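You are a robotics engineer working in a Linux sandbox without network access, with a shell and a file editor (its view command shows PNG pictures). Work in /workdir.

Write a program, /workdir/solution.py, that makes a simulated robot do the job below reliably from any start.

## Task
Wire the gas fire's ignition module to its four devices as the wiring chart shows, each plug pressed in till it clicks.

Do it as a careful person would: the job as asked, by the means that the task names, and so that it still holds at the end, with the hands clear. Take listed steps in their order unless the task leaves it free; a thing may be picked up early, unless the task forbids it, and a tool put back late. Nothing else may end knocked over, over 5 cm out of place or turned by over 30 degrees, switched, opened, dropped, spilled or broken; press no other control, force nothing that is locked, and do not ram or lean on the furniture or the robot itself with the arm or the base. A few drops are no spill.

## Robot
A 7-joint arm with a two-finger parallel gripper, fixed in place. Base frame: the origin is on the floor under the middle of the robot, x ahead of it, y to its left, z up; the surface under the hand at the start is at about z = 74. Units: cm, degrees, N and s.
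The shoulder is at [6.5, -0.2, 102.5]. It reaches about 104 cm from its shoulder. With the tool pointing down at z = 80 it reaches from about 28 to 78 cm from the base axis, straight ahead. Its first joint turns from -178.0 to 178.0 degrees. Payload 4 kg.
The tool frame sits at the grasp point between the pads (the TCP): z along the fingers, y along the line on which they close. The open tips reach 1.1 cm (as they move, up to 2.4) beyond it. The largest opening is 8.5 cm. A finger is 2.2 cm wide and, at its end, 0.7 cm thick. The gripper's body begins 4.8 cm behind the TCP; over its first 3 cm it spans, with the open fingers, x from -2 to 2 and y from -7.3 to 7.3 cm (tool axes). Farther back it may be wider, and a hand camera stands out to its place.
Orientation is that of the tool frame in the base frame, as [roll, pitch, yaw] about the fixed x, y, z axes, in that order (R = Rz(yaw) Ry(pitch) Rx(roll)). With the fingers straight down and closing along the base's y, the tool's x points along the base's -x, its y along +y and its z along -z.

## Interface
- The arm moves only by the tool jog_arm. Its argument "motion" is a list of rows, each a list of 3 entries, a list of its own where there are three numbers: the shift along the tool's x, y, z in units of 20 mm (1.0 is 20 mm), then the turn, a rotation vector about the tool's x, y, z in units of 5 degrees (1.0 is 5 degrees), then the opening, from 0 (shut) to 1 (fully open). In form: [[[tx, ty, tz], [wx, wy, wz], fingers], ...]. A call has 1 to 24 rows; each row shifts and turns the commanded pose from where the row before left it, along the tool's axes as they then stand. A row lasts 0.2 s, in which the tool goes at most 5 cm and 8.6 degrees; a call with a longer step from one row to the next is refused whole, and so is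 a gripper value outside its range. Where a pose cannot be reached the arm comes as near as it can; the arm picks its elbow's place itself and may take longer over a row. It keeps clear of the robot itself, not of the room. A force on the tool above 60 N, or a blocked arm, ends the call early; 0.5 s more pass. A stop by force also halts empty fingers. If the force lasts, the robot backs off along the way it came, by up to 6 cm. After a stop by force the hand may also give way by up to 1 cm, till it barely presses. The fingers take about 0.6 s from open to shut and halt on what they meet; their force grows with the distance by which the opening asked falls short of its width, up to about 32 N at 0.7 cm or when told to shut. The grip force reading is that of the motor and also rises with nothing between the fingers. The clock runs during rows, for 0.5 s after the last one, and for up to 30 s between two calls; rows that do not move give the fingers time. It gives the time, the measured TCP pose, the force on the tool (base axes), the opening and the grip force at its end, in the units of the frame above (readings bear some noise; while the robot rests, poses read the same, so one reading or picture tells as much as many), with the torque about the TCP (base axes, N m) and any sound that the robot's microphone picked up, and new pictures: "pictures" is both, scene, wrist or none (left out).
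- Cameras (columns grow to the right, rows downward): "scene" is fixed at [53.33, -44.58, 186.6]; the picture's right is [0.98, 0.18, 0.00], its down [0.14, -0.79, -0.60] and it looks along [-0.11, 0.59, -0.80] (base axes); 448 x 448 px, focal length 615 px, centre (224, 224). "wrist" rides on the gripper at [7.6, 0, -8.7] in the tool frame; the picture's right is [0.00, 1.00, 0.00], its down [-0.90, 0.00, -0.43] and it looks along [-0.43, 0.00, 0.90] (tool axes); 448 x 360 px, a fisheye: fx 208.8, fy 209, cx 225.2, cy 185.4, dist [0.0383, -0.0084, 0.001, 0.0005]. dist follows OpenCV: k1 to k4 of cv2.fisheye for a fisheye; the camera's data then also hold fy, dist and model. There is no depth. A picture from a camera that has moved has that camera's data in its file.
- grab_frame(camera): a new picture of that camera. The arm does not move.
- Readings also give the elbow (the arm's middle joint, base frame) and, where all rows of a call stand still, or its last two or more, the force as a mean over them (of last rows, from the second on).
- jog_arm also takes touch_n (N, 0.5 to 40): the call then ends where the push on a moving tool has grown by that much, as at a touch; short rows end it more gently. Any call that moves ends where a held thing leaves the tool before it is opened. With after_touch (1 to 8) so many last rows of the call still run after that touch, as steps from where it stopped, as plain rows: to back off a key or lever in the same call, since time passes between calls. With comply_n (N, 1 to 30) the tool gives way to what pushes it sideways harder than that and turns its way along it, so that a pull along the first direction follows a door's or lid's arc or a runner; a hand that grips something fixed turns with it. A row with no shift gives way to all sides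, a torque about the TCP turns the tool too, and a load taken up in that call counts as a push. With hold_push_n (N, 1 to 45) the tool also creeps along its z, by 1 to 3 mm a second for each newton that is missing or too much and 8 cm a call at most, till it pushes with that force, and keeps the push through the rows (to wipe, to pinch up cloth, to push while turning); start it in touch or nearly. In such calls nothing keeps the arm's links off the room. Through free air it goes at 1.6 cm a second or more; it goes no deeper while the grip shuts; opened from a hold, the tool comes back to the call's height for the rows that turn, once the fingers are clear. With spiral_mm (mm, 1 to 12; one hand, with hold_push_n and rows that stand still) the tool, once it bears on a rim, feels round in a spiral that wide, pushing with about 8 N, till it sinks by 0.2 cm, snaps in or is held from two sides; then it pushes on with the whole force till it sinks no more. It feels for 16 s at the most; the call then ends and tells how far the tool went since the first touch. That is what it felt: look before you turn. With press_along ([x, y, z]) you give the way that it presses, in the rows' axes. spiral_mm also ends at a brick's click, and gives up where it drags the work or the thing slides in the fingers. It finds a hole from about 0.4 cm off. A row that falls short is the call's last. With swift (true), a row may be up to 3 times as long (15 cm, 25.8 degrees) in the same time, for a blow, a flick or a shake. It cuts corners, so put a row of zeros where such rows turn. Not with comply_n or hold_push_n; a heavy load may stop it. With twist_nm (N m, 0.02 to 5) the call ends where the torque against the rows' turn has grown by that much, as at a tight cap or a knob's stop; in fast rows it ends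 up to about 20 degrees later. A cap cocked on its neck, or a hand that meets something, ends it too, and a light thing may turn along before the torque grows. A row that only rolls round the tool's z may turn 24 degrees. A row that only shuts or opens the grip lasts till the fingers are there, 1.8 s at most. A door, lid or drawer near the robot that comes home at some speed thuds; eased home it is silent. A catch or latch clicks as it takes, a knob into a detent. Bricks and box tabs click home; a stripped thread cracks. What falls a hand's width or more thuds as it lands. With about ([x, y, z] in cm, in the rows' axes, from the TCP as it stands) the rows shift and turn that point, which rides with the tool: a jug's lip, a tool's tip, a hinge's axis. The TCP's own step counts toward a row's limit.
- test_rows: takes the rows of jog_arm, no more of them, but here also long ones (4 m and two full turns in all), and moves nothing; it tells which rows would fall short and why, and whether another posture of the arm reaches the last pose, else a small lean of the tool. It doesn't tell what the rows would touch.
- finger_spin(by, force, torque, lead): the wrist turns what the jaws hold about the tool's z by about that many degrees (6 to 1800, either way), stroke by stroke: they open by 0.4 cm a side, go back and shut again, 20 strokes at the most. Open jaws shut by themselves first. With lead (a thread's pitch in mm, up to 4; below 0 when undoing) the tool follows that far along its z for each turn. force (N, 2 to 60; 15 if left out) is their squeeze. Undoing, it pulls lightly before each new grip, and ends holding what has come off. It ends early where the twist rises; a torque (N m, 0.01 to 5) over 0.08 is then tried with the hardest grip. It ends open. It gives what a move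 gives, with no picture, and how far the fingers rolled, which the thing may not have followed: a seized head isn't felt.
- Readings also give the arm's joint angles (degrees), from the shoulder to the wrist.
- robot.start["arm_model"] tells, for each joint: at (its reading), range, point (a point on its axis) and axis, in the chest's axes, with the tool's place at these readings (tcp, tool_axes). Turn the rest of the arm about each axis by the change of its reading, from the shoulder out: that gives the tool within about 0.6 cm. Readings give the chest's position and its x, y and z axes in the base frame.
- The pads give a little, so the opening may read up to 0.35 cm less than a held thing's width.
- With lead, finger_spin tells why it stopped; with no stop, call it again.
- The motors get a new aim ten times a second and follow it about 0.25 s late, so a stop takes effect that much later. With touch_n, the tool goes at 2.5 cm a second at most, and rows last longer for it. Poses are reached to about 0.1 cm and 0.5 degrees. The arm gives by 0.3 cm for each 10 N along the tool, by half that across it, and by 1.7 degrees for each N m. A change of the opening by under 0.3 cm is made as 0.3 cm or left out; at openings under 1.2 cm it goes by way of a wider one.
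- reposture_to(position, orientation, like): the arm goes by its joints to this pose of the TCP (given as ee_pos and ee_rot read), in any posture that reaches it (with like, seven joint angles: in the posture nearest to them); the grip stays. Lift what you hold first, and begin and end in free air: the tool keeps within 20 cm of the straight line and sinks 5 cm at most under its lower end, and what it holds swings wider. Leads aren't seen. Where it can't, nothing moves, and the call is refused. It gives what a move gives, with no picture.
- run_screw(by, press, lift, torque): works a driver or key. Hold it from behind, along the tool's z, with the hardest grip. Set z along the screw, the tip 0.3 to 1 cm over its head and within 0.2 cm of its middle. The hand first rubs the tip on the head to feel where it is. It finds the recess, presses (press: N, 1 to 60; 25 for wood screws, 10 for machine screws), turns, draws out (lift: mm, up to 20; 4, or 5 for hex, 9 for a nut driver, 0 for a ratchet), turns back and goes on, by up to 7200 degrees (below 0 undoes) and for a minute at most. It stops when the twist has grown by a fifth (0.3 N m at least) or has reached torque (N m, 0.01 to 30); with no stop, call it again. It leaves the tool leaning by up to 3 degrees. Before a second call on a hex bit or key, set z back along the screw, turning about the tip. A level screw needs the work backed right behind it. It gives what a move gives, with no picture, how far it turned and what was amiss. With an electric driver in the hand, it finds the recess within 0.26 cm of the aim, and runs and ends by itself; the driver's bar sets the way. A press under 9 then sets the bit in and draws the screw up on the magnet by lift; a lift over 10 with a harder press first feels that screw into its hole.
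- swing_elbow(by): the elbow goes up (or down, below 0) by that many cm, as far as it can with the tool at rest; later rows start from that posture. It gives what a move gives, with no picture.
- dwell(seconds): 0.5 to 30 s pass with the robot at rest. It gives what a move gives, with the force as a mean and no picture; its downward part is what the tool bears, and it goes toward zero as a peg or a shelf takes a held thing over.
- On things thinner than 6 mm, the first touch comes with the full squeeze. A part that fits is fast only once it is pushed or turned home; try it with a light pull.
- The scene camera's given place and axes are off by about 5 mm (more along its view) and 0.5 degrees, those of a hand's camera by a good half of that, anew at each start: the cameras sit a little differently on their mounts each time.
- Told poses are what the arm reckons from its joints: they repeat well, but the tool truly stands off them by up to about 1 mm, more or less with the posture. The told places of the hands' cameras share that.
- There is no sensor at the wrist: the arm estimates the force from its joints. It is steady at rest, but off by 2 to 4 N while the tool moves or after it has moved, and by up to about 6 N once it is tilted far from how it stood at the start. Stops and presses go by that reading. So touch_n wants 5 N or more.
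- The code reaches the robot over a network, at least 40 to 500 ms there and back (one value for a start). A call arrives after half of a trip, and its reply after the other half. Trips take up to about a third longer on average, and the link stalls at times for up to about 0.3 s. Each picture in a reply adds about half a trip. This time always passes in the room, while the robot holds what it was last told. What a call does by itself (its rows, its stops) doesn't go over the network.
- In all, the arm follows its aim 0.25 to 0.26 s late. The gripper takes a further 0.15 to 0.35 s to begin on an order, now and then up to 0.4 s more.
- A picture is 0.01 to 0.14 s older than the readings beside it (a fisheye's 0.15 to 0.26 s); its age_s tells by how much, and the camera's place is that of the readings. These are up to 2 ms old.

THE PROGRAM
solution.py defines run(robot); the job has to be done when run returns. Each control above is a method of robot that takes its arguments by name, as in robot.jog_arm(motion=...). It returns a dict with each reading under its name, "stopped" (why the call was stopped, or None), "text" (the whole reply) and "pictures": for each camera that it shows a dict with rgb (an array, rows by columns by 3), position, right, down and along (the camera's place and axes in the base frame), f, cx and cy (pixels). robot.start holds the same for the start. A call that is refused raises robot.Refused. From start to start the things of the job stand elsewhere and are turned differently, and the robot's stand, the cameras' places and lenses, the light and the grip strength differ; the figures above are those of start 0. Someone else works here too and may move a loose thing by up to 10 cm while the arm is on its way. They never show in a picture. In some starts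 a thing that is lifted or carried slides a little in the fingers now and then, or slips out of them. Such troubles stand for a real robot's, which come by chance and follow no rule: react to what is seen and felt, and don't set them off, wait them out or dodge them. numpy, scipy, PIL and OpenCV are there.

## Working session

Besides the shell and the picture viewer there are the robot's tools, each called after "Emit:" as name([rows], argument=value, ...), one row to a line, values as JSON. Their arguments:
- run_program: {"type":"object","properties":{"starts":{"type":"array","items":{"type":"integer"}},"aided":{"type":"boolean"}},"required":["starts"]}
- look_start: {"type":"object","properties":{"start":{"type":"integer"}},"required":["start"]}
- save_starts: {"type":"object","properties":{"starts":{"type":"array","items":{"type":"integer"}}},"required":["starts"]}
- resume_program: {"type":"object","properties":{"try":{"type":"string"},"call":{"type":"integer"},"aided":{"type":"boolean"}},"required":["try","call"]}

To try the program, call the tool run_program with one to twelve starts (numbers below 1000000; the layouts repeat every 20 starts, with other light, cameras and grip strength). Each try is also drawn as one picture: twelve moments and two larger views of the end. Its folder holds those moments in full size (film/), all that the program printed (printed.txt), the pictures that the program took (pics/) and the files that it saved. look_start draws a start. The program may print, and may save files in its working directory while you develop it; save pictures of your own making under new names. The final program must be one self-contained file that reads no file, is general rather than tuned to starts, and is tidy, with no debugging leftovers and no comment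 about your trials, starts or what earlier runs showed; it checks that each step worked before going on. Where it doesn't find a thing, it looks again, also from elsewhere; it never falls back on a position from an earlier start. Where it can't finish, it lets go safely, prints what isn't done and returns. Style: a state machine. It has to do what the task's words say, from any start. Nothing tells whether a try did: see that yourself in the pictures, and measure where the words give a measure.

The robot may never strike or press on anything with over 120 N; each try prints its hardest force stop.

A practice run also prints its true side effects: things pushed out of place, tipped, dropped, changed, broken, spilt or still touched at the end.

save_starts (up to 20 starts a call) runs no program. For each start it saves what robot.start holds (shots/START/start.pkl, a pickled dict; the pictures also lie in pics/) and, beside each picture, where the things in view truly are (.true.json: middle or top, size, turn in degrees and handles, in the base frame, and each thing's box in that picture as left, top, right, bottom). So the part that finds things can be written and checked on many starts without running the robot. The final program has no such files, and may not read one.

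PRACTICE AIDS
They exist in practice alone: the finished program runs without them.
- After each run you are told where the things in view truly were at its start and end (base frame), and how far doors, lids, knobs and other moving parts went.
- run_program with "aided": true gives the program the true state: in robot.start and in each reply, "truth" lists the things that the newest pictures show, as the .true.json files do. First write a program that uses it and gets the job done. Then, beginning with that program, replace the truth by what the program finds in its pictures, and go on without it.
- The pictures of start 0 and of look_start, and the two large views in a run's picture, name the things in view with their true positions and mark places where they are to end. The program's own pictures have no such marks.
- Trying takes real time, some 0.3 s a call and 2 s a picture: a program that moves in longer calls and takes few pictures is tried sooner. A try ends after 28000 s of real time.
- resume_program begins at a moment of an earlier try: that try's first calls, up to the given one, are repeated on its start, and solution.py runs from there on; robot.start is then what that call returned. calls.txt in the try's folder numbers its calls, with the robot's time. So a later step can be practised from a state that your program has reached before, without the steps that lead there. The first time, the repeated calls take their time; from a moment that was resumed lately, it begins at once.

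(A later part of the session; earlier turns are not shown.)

```bash
cd /workdir && wc -l src/*.py && cat src/a_head.py src/b_vision.py
```

```text
  132 src/a_head.py
  422 src/b_vision.py
  121 src/c_arm.py
  305 src/d_plan.py
  369 src/e_job.py
 1349 total
"""Wire the gas fire's ignition module to its four devices.

The plugs lie flat and the sockets face up. Each plug is taken from above and set on a
clear spot of the table, where the loosened jaws lean back round it. With that slanted grip
the hand stands the plug upright and presses it into its socket till it clicks.

Units: cm, degrees, N. The board frame has u across the row of sockets, away from the
robot, v along it, to the left, and h up from the table.
"""
from collections import namedtuple

import cv2
import numpy as np
from scipy.optimize import least_squares
from scipy.spatial import cKDTree
from scipy.spatial.transform import Rotation

UP = np.array([0.0, 0.0, 1.0])
TABLE_Z = 74.0

# The board: its sockets from left to right, and its parts as boxes (u, v, h from and to).
SOCKET_NAMES = ("remote receiver", "battery holder", "module BATTERY", "module REMOTE",
                "module PILOT", "module VALVE", "gas valve", "pilot burner")
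SOCKET_V = np.array([22.5, 13.5, 6.3, 2.1, -2.1, -6.3, -13.5, -22.5])
SOCKET_H = 3.5
BOARD_PARTS = np.array([
    [[-2.7, -30.2, 0], [7.6, 30.2, 0.3]],        # base plate
    [[-1.8, 18.0, 0], [5.3, 26.8, SOCKET_H]],    # remote receiver
    [[-1.8, 10.2, 0], [6.5, 16.8, SOCKET_H]],    # battery holder
    [[-1.8, -8.8, 0], [6.2, 8.8, SOCKET_H]],     # ignition module
    [[-1.8, -16.8, 0], [6.5, -10.2, SOCKET_H]],  # gas valve
    [[-1.8, -26.5, 0], [6.2, -18.5, SOCKET_H]],  # pilot burner
    [[3.6, 24.6, 0], [4.8, 25.8, 7.5]],          # aerial
    [[3.4, 10.8, 0], [6.5, 16.2, 4.8]],          # cells
    [[3.3, -15.1, 0], [6.5, -11.9, 5.8]],        # valve knob
    [[6.0, -15.0, 0], [7.8, -12.0, 3.0]],        # gas inlet
    [[3.5, -25.3, 0], [5.6, -19.7, 7.2]],        # pilot jet and electrodes
])
TABLE_EDGE_U = -6.0
CHART_U, CHART_LEAN = 33.0, 0.3

# The chart's rows from the top, as (module socket, device socket), and their leads.
CHART_ROWS = ((2, 1), (3, 0), (4, 7), (5, 6))
COLOURS = ("red", "blue", "yellow", "green")
# The short runs come first, as the long ones arch over their sockets.
SOCKET_ORDER = (6, 5, 1, 2, 0, 3, 7, 4)

# A plug, along its axis from the middle of its body, and the slack of its lead.
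BODY_HALF = np.array([1.45, 0.63, 0.63])
PIN_TIP, FACE_FRONT, SLEEVE_END = 2.5, 1.5, -2.5
TETHER = 22.0
LEAD_LENGTH = 33

# The hand in the tool frame: the pads' ends, and balls (x, y, z, radius) round the rest.
FULL_OPENING = 8.5
PAD_TIP, PAD_HALF, FINGER_THICK = 2.4, 1.1, 1.3
HAND = np.array([[x, side * y, z, r] for x, y, z, r in (
    (0, 1.6, -0.5, 1.2), (0, 2.4, -2.5, 1.5), (0, 3.9, -4.6, 1.5), (0, 5.3, -6.5, 1.4),
    (0, 1.6, -5.5, 2.0), (0, 2.5, -8.5, 2.0), (5.8, 3.0, -15.3, 2.3),
    (-4.1, 0, -9.7, 1.8), (8.1, 0, -10.0, 1.9), (5.8, 0, -15.3, 2.3), (0, 0, -12.5, 4.0),
    (0, 0, -17, 3.8), (0, 0, -22, 3.8), (0, 0, -27, 4.5), (0, 0, -31, 5.5))
    for side in ((1, -1) if y else (1,))])
# With the fingertips and a held plug:
LOADED_HAND = np.vstack([HAND, [(0, 1.0, 1.4, 1.1), (0, -1.0, 1.4, 1.1), (0.9, 0, 2.2, 0.9), (2.0, 0, 3.8, 0.5)]])
UPPER_ARM, FOREARM, HAND_LENGTH = 42.1, 31.4, 31.0
GRIP_TILT = 57.0
CAGE = 1.48
TRAVEL_H = 24.0
# Places of the hand for pictures, as (u, v, h, turn, tilt).
MEASURING_VIEWS = ((2, 10, 15, -75, 10), (2, -2, 15, -80, -10), (0, -14, 14, 0, 0), (3, 12, 14, 0, -15),
                   (2, 2, 15, 80, -10), (2, -12, 15, 75, 10))
SURVEY_VIEWS = ((-1, 11, TRAVEL_H, 0, 0), (-1, -11, TRAVEL_H, 0, 0), (14, -21, TRAVEL_H, 0, 0),
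                (12, 0, TRAVEL_H, 0, 0), (14, 21, TRAVEL_H, 0, 0))
FURTHER_VIEWS = ((12, 38, TRAVEL_H, 0, 0), (-3, 24, TRAVEL_H, 0, -15), (-3, 0, TRAVEL_H, 0, -15),
                 (-3, -24, TRAVEL_H, 0, -15), (12, -38, TRAVEL_H, 0, 0))
SNAG_N = 12.0
# Where the pin feels for its hole: offsets along the hand's lean and across it.
FEELING_PATTERN = ((0, 0), (0.3, 0), (-0.3, 0), (0, 0.3), (0, -0.3), (0.6, 0), (-0.6, 0))


class Setback(Exception):
    """A step did not go as planned."""


def unit(vector):
    return vector / np.linalg.norm(vector, axis=-1, keepdims=True)


def wrap(angle):
    return (angle + 180.0) % 360.0 - 180.0


def heading(vector):
    return np.degrees(np.arctan2(vector[..., 1], vector[..., 0]))


def level(azimuth):
    a = np.radians(azimuth)
    return np.stack([np.cos(a), np.sin(a), np.zeros_like(a)], -1)


def tool_axes(azimuth, tilt):
    """Tool axes as columns: the camera's side faces azimuth, the fingers lean that way by tilt."""
    azimuth, tilt = np.broadcast_arrays(np.asarray(azimuth, float), np.asarray(tilt, float))
    ahead, t = level(azimuth), np.radians(tilt)[..., None]
    x = ahead * np.cos(t) + UP * np.sin(t)
    z = ahead * np.sin(t) - UP * np.cos(t)
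    return np.stack([x, np.cross(z, x), z], -1)


class Pose(namedtuple("Pose", "p azimuth tilt")):
    """A place of the TCP with the jaws closing level; the fields may hold many poses."""

    @property
    def axes(self):
        return tool_axes(self.azimuth, self.tilt)

    def shifted(self, by):
        return self._replace(p=self.p + by)

    def towards(self, other, share):
        return Pose(*(a + (b - a) * share for a, b in zip(self, other)))

    def point(self, local):
        return self.p + self.axes @ np.asarray(local, float)

    @staticmethod
    def placing(local, at, azimuth, tilt):
        """The pose that brings a point of the tool frame to a place."""
        return Pose(at - tool_axes(azimuth, tilt) @ np.asarray(local, float), azimuth, tilt)


# ---------------------------------------------------------------- pictures

class View:
    """A picture with its camera; mount corrects the camera's told place and axes."""

    def __init__(self, picture, mount=np.zeros(6)):
        told = np.array([picture["right"], picture["down"], picture["along"]], float)
        self.picture = picture
        self.rgb = np.asarray(picture["rgb"])
        self.position = np.asarray(picture["position"], float) + mount[:3] @ told
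        self.axes = Rotation.from_rotvec(mount[3:]).as_matrix() @ told
        self.focal = np.array([picture["f"], picture.get("fy", picture["f"])])
        self.middle = np.array([picture["cx"], picture["cy"]]) - 0.5
        self.dist = picture.get("dist")
        self._masks = None

    def _stretch(self, angle):
        return np.polyval([*self.dist[::-1], 1.0], angle * angle)

    def project(self, points):
        q = (points - self.position) @ self.axes.T
        if self.dist is None:
            return self.middle + self.focal * q[..., :2] / np.maximum(q[..., 2:], 1e-6)
        radius = np.hypot(q[..., 0], q[..., 1]) + 1e-9
        angle = np.arctan2(radius, q[..., 2])
        scale = angle * self._stretch(angle) / radius
        return self.middle + self.focal * q[..., :2] * scale[..., None]

    def rays(self, pixels):
        xy = (pixels - self.middle) / self.focal
        if self.dist is None:
            return unit(np.dstack([xy[None], np.ones((1, len(xy)))])[0]) @ self.axes
        radius = np.linalg.norm(xy, axis=-1, keepdims=True) + 1e-9
        angle = radius
        for _ in range(6):
            angle = radius / self._stretch(angle)
        return np.concatenate([xy / radius * np.sin(angle), np.cos(angle)], -1) @ self.axes

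    def sample(self, image, points, smooth=cv2.INTER_LINEAR):
        """The image's values at a two-dimensional array of points."""
        pixels = self.project(points).astype(np.float32)
        return cv2.remap(image, pixels[..., 0], pixels[..., 1], smooth)

    def shows(self, points):
        """Which points fall into the picture, clear of the open fingers."""
        pixels = self.project(points)
        x, y = pixels[..., 0], pixels[..., 1]
        rows, columns = self.rgb.shape[:2]
        inside = (x > 3) & (x < columns - 4) & (y > 3) & (y < rows - 4)
        if self.dist is None:
            return inside
        across, down = np.abs(x - self.middle[0]), y - self.middle[1]
        clear = (down < 28) | ((across < 60) & (down < 116)) | ((across > 118) & (down < 70))
        return inside & clear & (np.hypot(across, down) < 212)

    def mask(self, colour):
        """How much of each pixel has a lead's colour, from 0 to 1."""
        if self._masks is None:
            image = self.rgb.astype(np.float32)
            top, spread = image.max(2), np.ptp(image, axis=2)
            pale = (top > 60) & (top < 245) & (spread < 0.3 * top)
            if pale.sum() > 500:
                tint = np.median(image[pale] / top[pale, None], axis=0)
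                image = image * (tint.max() / tint)
            r, g, b = image.transpose(2, 0, 1)
            top = image.max(2) + 8
            warmth = (g - b) / (np.abs(r - b) + 4)

            def ramp(value, low, high):
                return np.clip((value - low) / (high - low), 0, 1).astype(np.float32)

            self._masks = {
                "red": ramp((r - np.maximum(g, b)) / top, 0.1, 0.48) * ramp(warmth, 0.27, 0.17),
                "yellow": ramp((np.minimum(r, g) - b) / top, 0.1, 0.46) * ramp(warmth, 0.52, 0.62)
                * ramp(warmth, 1.2, 1.05),
                "blue": ramp((b - r) / top, 0.16, 0.55) * ramp((b - g) / top, 0.04, 0.12),
                "green": ramp((g - r) / top, 0.1, 0.42) * ramp((g - b) / top, 0.02, 0.08)}
        return self._masks[colour]

    def cover(self, colour, points, radius):
        """The share of that colour within a radius (cm) of each point."""
        sums = cv2.integral(self.mask(colour))
        pixels = self.project(points) + 0.5
        half = np.maximum(radius * self.focal[0] / np.linalg.norm(points - self.position, axis=-1), 0.6)
        x0, x1, y0, y1 = (np.clip(np.rint(pixels[..., k] + sign * half), 0, sums.shape[1 - k] - 1)
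                          .astype(int) for k in (0, 1) for sign in (-1, 1))
        total = sums[y1, x1] - sums[y0, x1] - sums[y1, x0] + sums[y0, x0]
        return total / np.maximum((x1 - x0) * (y1 - y0), 1)


def agreed_cover(views, colour, points, radius):
    """The least cover among the views that show each point, and how many do."""
    least, count = np.ones(points.shape[:-1]), np.zeros(points.shape[:-1], int)
    for view in views:
        shown = view.shows(points)
        least = np.where(shown, np.minimum(least, view.cover(colour, points, radius)), least)
        count += shown
    return least * (count > 0), count


def grid(*ranges):
    return np.stack(np.meshgrid(*ranges, indexing="ij"), -1)


# ---------------------------------------------------------------- the board

class Board:
    """The board's frame and the fixed things round it."""

    def __init__(self, x, y, table, azimuth):
        self.origin = np.array([x, y, table])
        self.azimuth = azimuth
        self.axes = np.array([level(azimuth), level(azimuth + 90.0), UP])

    def world(self, local):
        return self.origin + np.asarray(local, float) @ self.axes

    def local(self, points):
        return (points - self.origin) @ self.axes.T

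    def socket(self, index):
        return self.world([0.0, SOCKET_V[index], SOCKET_H])

    def sockets(self):
        return np.array([self.socket(k) for k in range(len(SOCKET_V))])

    def distance(self, points, filled=()):
        """From points to the board's parts, the plugs in it, the chart and the table's ends."""
        plugs = [[[-0.9, SOCKET_V[k] - 0.9, 0], [0.9, SOCKET_V[k] + 0.9, SOCKET_H + 4.3]] for k in filled]
        q = self.local(points)
        least = np.minimum(CHART_U + CHART_LEAN * q[..., 2] - q[..., 0], 60.0 - np.abs(q[..., 1]))
        for low, high in [*BOARD_PARTS, *np.array(plugs)]:
            outside = np.maximum(low - q, q - high)
            gap = np.linalg.norm(np.maximum(outside, 0), axis=-1) + np.minimum(outside.max(-1), 0)
            least = np.minimum(least, gap)
        return least

    def hand_clearance(self, pose, filled, balls=HAND):
        centres = hand_centres(pose, balls)
        gap = np.minimum(self.distance(centres, filled), centres[..., 2] - self.origin[2] + 0.5)
        return (gap - balls[:, 3]).min(-1)


def hand_centres(pose, balls=HAND):
    return np.asarray(pose.p)[..., None, :] + balls[:, :3] @ np.swapaxes(pose.axes, -1, -2)


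def ring_response(grey, step):
    """High where a dark dot has white all round it; step is the size of a pixel."""
    grey = cv2.GaussianBlur(grey, (0, 0), 0.1 / step)
    around = [cv2.warpAffine(grey, np.float32([[1, 0, x], [0, 1, y]]), grey.shape[::-1])
              for x, y, _ in level(np.arange(0.0, 360.0, 45.0)) * 0.6 / step]
    return np.clip(np.min(around, axis=0) - grey, 0, 50)


def find_board(view):
    """The board whose row of sockets best explains the rings in a picture, or None."""
    step, corner = 0.15, np.array([-30.0, -80.0])
    points = grid(np.arange(corner[0], 90, step), np.arange(corner[1], 80, step), [TABLE_Z + SOCKET_H])[:, :, 0]
    response = ring_response(view.sample(view.rgb, points, cv2.INTER_CUBIC).min(2).astype(np.float32), step)
    blurred = cv2.GaussianBlur(response, (0, 0), 1.5)
    cells = np.argwhere((blurred == cv2.dilate(blurred, np.ones((9, 9)))) & (response > 12))
    cells = cells[np.argsort(-blurred[tuple(cells.T)])[:200]]
    dots, strength = corner + cells * step, response[tuple(cells.T)]
    spans = np.linalg.norm(dots[:, None] - dots, axis=-1)
    best, board = 0.0, None
    for half in SOCKET_V[:3]:
        for i, j in np.argwhere(np.triu(np.abs(spans - 2 * half) < 0.3 + 0.04 * half)):
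            middle, left = (dots[i] + dots[j]) / 2, (dots[i] - dots[j]) / (2 * half)
            misses = np.linalg.norm((middle + np.outer(SOCKET_V, left))[:, None] - dots, axis=-1)
            hit = misses.min(1) < 0.55
            score = strength[misses.argmin(1)][hit].sum()
            if hit.sum() >= 6 and score > best:
                away = np.array([left[1], -left[0]])
                best, board = score, Board(*middle, TABLE_Z, heading(away * np.sign(away @ middle)))
    return board


def find_ring(view, guess, reach):
    """The pixel of the socket's middle within reach of a guess, or None."""
    step = 0.04
    offsets = np.arange(-int((reach + 1) / step), int((reach + 1) / step) + 1) * step
    points = guess + grid(offsets, offsets, [0.0])[:, :, 0]
    if not view.shows(points[::10, ::10]).all() or unit(guess - view.position)[2] > -0.6:
        return None
    grey = view.sample(view.rgb, points, cv2.INTER_CUBIC).mean(2).astype(np.float32)
    radius = np.linalg.norm(grid(np.arange(-21, 22), np.arange(-21, 22)), axis=-1) * step
    core = np.clip((0.36 - radius) / step + 0.5, 0, 1)
    ring = np.clip((0.16 - np.abs(radius - 0.64)) / step + 0.5, 0, 1)
    match = cv2.filter2D(grey, -1, (ring / ring.sum() - core / core.sum()).astype(np.float32))
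    likely = (ring_response(grey, step) > 18) & (np.linalg.norm(points - guess, axis=-1) < reach)
    i, j = np.unravel_index(np.argmax(match * likely), match.shape)
    if not likely[i, j] or match[i, j] < match[i - 1:i + 2, j - 1:j + 2].max():
        return None
    fine = [(after - before) / (2 * (2 * match[i, j] - after - before) + 1e-9)
            for before, after in ((match[i - 1, j], match[i + 1, j]), (match[i, j - 1], match[i, j + 1]))]
    return view.project(points[i, j] + step * np.array([*fine, 0.0]))


def calibrate(pictures, board):
    """Fits the board and the hand camera's mount to the sockets in several pictures."""
    x = np.array([*board.origin, board.azimuth, *np.zeros(6)])
    for reach in (1.2, 0.5):
        seen = [(n, k, find_ring(View(picture, x[4:]), socket, reach))
                for n, picture in enumerate(pictures) for k, socket in enumerate(Board(*x[:4]).sockets())]
        seen = [entry for entry in seen if entry[2] is not None]
        if len(seen) < 14 or len({n for n, _, _ in seen}) < 3:
            return None

        def errors(x):
            sockets, sway = Board(*x[:4]).sockets(), x[10:].reshape(-1, 3)
            pixels = [View(picture, x[4:10]).project(sockets + shift) for picture, shift in zip(pictures, sway)]
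            return np.concatenate([*((pixels[n][k] - pixel) / 0.2 for n, k, pixel in seen),
                                   (x[2:3] - TABLE_Z) / 0.02, x[4:7] / 0.3, x[7:10] / 0.006, x[10:] / 0.04])

        fit = least_squares(errors, np.r_[x, np.zeros(3 * len(pictures))], loss="soft_l1", x_scale="jac")
        x = fit.x[:10]
    if np.median(np.abs(fit.fun[:2 * len(seen)])) > 2:
        return None
    return Board(*x[:4]), x[4:]


# ---------------------------------------------------------------- the plugs

class Plug(namedtuple("Plug", "colour centre axes match")):
    """A plug's body. The columns of axes: towards the pin, to the side, to the top."""

    @property
    def direction(self):
        return self.axes[:, 0]

    @property
    def dip(self):
        return np.degrees(np.arcsin(np.clip(-self.direction[2], -1, 1)))

    def along(self, distance):
        return self.centre + np.multiply.outer(distance, self.direction)


def plug_axes(azimuth, dip, roll=0.0):
    return Rotation.from_euler("ZYX", [azimuth, dip, roll], degrees=True).as_matrix()


class Patch:
    """The pixels of one view round a plug, to compare with the outline of its model."""
    CORNERS = grid([-1, 1], [-1, 1], [-1, 1]).reshape(-1, 3) * (BODY_HALF - 0.08)

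    def __init__(self, view, plug, margin):
        self.eye = view.position
        self.range = np.linalg.norm(plug.centre - self.eye)
        sight = (plug.centre - self.eye) / self.range
        side = unit(np.cross(sight, view.axes[1]))
        self.basis = np.array([side, np.cross(sight, side), sight])
        self.pixel = self.range / view.focal[0]
        span = np.arange(-int(5 / self.pixel), int(5 / self.pixel) + 1)
        pixels = np.rint(view.project(plug.centre)).astype(int) + grid(span, span).reshape(-1, 2)
        pixels = pixels[((pixels >= 0) & (pixels < view.rgb.shape[1::-1])).all(1)]
        self.xy = self.flat(self.eye + view.rays(pixels))
        near = self.gaps(plug.centre, plug.axes)[0] < margin
        self.xy = self.xy[near]
        self.seen = view.mask(plug.colour)[pixels[near, 1], pixels[near, 0]]
        others = sum(view.mask(colour) for colour in COLOURS if colour != plug.colour)
        self.weight = 1 - np.minimum(others[pixels[near, 1], pixels[near, 0]], 1) * (self.seen < 0.5)

    def flat(self, points):
        q = (points - self.eye) @ self.basis.T
        return q[..., :2] * self.range / q[..., 2:]

    def rod(self, start, end, radii):
        a, b = self.flat(np.array([start, end]))
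        share = np.clip((self.xy - a) @ (b - a) / ((b - a) @ (b - a) + 1e-9), 0, 1)
        return np.linalg.norm(self.xy - a - np.outer(share, b - a), axis=1) - np.interp(share, (0, 1), radii)

    def gaps(self, centre, axes):
        """Each pixel's distance from the coloured outline, and from that of the body alone."""
        corners = self.flat(centre + self.CORNERS @ axes.T)
        hull = corners[cv2.convexHull(corners.astype(np.float32), returnPoints=False)[:, 0]]
        edges = np.roll(hull, -1, axis=0) - hull
        normals = unit(edges[:, ::-1] * [1, -1])
        body = (self.xy @ normals.T - (hull * normals).sum(1)).max(1) - 0.08
        root, tip, back, end = (centre + s * axes[:, 0] for s in
                                (BODY_HALF[0] + 0.15, PIN_TIP - 0.25, -BODY_HALF[0], SLEEVE_END - 0.3))
        whole = np.minimum(body, self.rod(back, end, (0.44, 0.22)))
        if (self.eye - root) @ axes[:, 0] > 0:
            whole = np.maximum(whole, -self.rod(root, tip, (0.2, 0.2)))
        return whole, body

    def errors(self, centre, axes):
        drawn = 0.5 - 0.5 * np.tanh(self.gaps(centre, axes)[0] / (0.9 * self.pixel))
        return (drawn - self.seen) * self.weight

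    def match(self, centre, axes):
        """1 where the body is coloured and its surroundings are not, 0 where they look alike."""
        whole, body = self.gaps(centre, axes)
        inner = (body < -0.5 * self.pixel) * self.weight
        outer = (whole > 0.7 * self.pixel) & (body < 0.3 + self.pixel)
        return inner @ self.seen / max(inner.sum(), 1) - outer @ self.seen / max(outer.sum(), 1)


def fit_plug(views, guess, shift=(1.0, 1.0, 1.0), turn=(25.0, 20.0, 30.0), margin=0.9):
    """Moves a guess onto the pictures; shift and turn say how far it may be off, in its own axes.

    Returns the plug and its misfit."""
    patches = [Patch(view, guess, margin) for view in views]
    leeway = np.r_[shift, np.radians(turn)]

    def placed(x):
        x = x * leeway
        return guess.centre + guess.axes @ x[:3], guess.axes @ Rotation.from_rotvec(x[3:]).as_matrix()

    def errors(x):
        return np.concatenate([*(patch.errors(*placed(x)) for patch in patches), 0.6 * x])

    fit = least_squares(errors, np.full(6, 0.01), diff_step=None, max_nfev=30, ftol=1e-4, method="lm")
    centre, axes = placed(fit.x)
    return Plug(guess.colour, centre, axes, min(patch.match(centre, axes) for patch in patches)), fit.cost


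def plug_at(views, colour, place):
    """The plug of that colour near a place, however it lies."""
    views = [view for view in views if view.shows(place)]
    turns = grid(np.arange(0.0, 360.0, 10.0), np.arange(-20.0, 91.0, 10.0)).reshape(-1, 2)
    directions = level(turns[:, 0]) * np.cos(np.radians(turns[:, 1:])) - UP * np.sin(np.radians(turns[:, 1:]))
    stations = np.array([-3.2, -2.2, -1.1, 0.0, 1.1, 2.3])
    guesses = []
    for slide in (-0.6, 0.0, 0.6):
        points = place + (stations + slide)[:, None, None] * directions
        thin = np.mean([view.cover(colour, points, 0.2) for view in views], axis=0)
        thick = np.mean([view.cover(colour, points, 0.6) for view in views], axis=0)
        scores = np.array([0.7, 0.7, 0, 0, 0, -1.2]) @ thin + np.array([0, -0.5, 1, 1, 1, 0]) @ thick
        guesses += [(score, place + slide * direction, turn, direction)
                    for score, direction, turn in zip(scores, directions, turns)]
    guesses.sort(key=lambda guess: -guess[0])
    other = next(guess for guess in guesses if guess[3] @ guesses[0][3] < 0.5)
    fits = [fit_plug(views, Plug(colour, centre, plug_axes(*turn, roll), 0.0))[0]
            for _, centre, turn, _ in (guesses[0], other) for roll in (0.0, 40.0)]
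    patches = [Patch(view, fits[0], 2.5) for view in views]
    return min(fits, key=lambda plug: sum((patch.errors(plug.centre, plug.axes) ** 2).sum() for patch in patches))


def find_plugs(views, board, colour, filled):
    """The loose plugs of one colour that at least two views show."""
    local = grid(np.arange(-12, 40, 0.6), np.arange(-54, 54, 0.6), np.arange(0.65, 8, 0.6)).reshape(-1, 3)
    points = board.world(local)
    first = np.max([view.cover(colour, points, 0.55) * view.shows(points) for view in views], axis=0)
    points = points[first > 0.6]
    score, count = agreed_cover(views, colour, points, 0.55)
    score[(count < 2) | (board.distance(points, filled) < 0.2) & (board.local(points)[:, 0] < 10)] = 0
    plugs = []
    for _ in range(5):
        if not score.size or score.max() < 0.6:
            break
        near = np.linalg.norm(points - points[score.argmax()], axis=1) < 2.2
        weight = np.where(near, np.maximum(score - 0.55, 0), 0) ** 2
        plug = plug_at(views, colour, weight @ points / weight.sum())
        score[near] = 0
        if plug.match > 0.55 and all(np.linalg.norm(plug.centre - known.centre) > 1.2 for known in plugs):
            plugs.append(plug)
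    return sorted(plugs, key=lambda plug: -plug.match)[:2]


def top_face(view, plug):
    """Where a held plug's top face begins and ends, and how far its nose is off to the side.

    All three are measured from the given plug's middle. None if no plug is seen there."""
    step = 0.04
    along, across = np.arange(-4.0, 6.0, step), np.arange(-1.2, 1.21, step)
    points = plug.centre + grid(along, across, [BODY_HALF[2]])[:, :, 0] @ plug.axes.T
    coloured = view.sample(view.mask(plug.colour), points)
    filled = coloured[:, np.abs(across) < 0.45].mean(1)
    span = int(0.3 / step)
    drop = np.convolve(filled, np.r_[-np.ones(span), np.ones(span)] / span, "same")
    body = np.convolve(filled, np.r_[np.zeros(5 * span), np.ones(5 * span)] / (5 * span), "same")
    edges = np.where((along > -0.5) & (along < 5.5) & (body > 0.35), drop, 0)
    if edges.max() < 0.25:
        return None
    front = peak(edges, 0.7)
    nose = coloured[int(front - 0.6 / step):int(front - 0.15 / step)].mean(0)
    window = np.convolve(nose, np.ones(int(2 * BODY_HALF[1] / step)), "same")
    nose = nose * (np.abs(across - across[window.argmax()]) < BODY_HALF[1] + 0.2)
    shade = np.log(view.sample(view.rgb.astype(np.float32), points)[:, np.abs(across) < 0.4].mean(1) + 8)
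    change = np.linalg.norm(np.gradient(shade, axis=0), axis=1)[::-1]
    front = along[0] + step * (front - 0.5)
    rear = along[-1] - step * peak(change * (np.abs(front - along[::-1] - 2.75) < 0.65), 0.55)
    return np.array([front, rear, nose @ across / nose.sum()])


def peak(values, share):
    """The middle of the first hump that reaches that share of the highest one."""
    first = np.argmax(values >= share * values.max())
    last = first + np.argmax(values[first:] < share * values.max())
    return np.average(np.arange(first, last), weights=values[first:last] - 0.99 * share * values.max())


def trace_lead(views, board, colour, start, direction, end=None):
    """Follows a lead from a plug's sleeve, a centimetre at a step, keeping the likeliest courses.

    end is the sleeve of its other plug, if that is known. Returns the course and how well it is seen."""
    images = [np.minimum(cv2.GaussianBlur(cv2.dilate(view.mask(colour), np.ones((2, 2))), (0, 0), 1.0) / 0.5, 1)
              for view in views]
    bends = np.array([(0.0, 0.0)] + [(bend, side) for bend, count in ((8, 6), (17, 10), (30, 12))
                                     for side in np.arange(count) * 360.0 / count])
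    fan = level(bends[:, 1]) * np.sin(np.radians(bends[:, :1])) + UP * np.cos(np.radians(bends[:, :1]))
    courses, directions, scores = start[None, None], direction[None], np.zeros(1)
    for left in range(LEAD_LENGTH - 1, -1, -1):
        first = unit(np.cross(directions, [0.36, 0.48, 0.8]) + 1e-6)
        turned = fan @ np.stack([first, np.cross(directions, first), directions], 1)
        points = courses[:, -1:] + turned
        seen = np.sort([view.sample(image, points) * view.shows(points) for view, image in zip(views, images)], axis=0)
        missed = sum(view.shows(points) for view in views) - seen.sum(0)
        gain = (seen[-2] + 0.5 * seen[:-2].sum(0)) / 1.5 - 0.2 * missed - 0.3 * (bends[:, 0] / 30) ** 2
        local = board.local(points)
        gain -= 2.0 * np.maximum(0.05 - local[..., 2], 0) * (local[..., 0] > TABLE_EDGE_U)
        if end is not None:
            gain -= np.maximum(np.linalg.norm(points - end, axis=-1) - left - 1.0, 0)
        total = (scores[:, None] + gain).ravel()
        order = np.argsort(-total)
        cells = np.rint(np.concatenate([points / 0.35, turned / 0.45], -1)).reshape(-1, 6)[order]
        keep = order[np.sort(np.unique(cells @ 311.0 ** np.arange(6), return_index=True)[1])[:500]]
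        courses = np.concatenate([courses[keep // len(bends)], points.reshape(-1, 1, 3)[keep]], 1)
        directions, scores = turned.reshape(-1, 3)[keep], total[keep]
    return courses[0], scores[0] / LEAD_LENGTH
```

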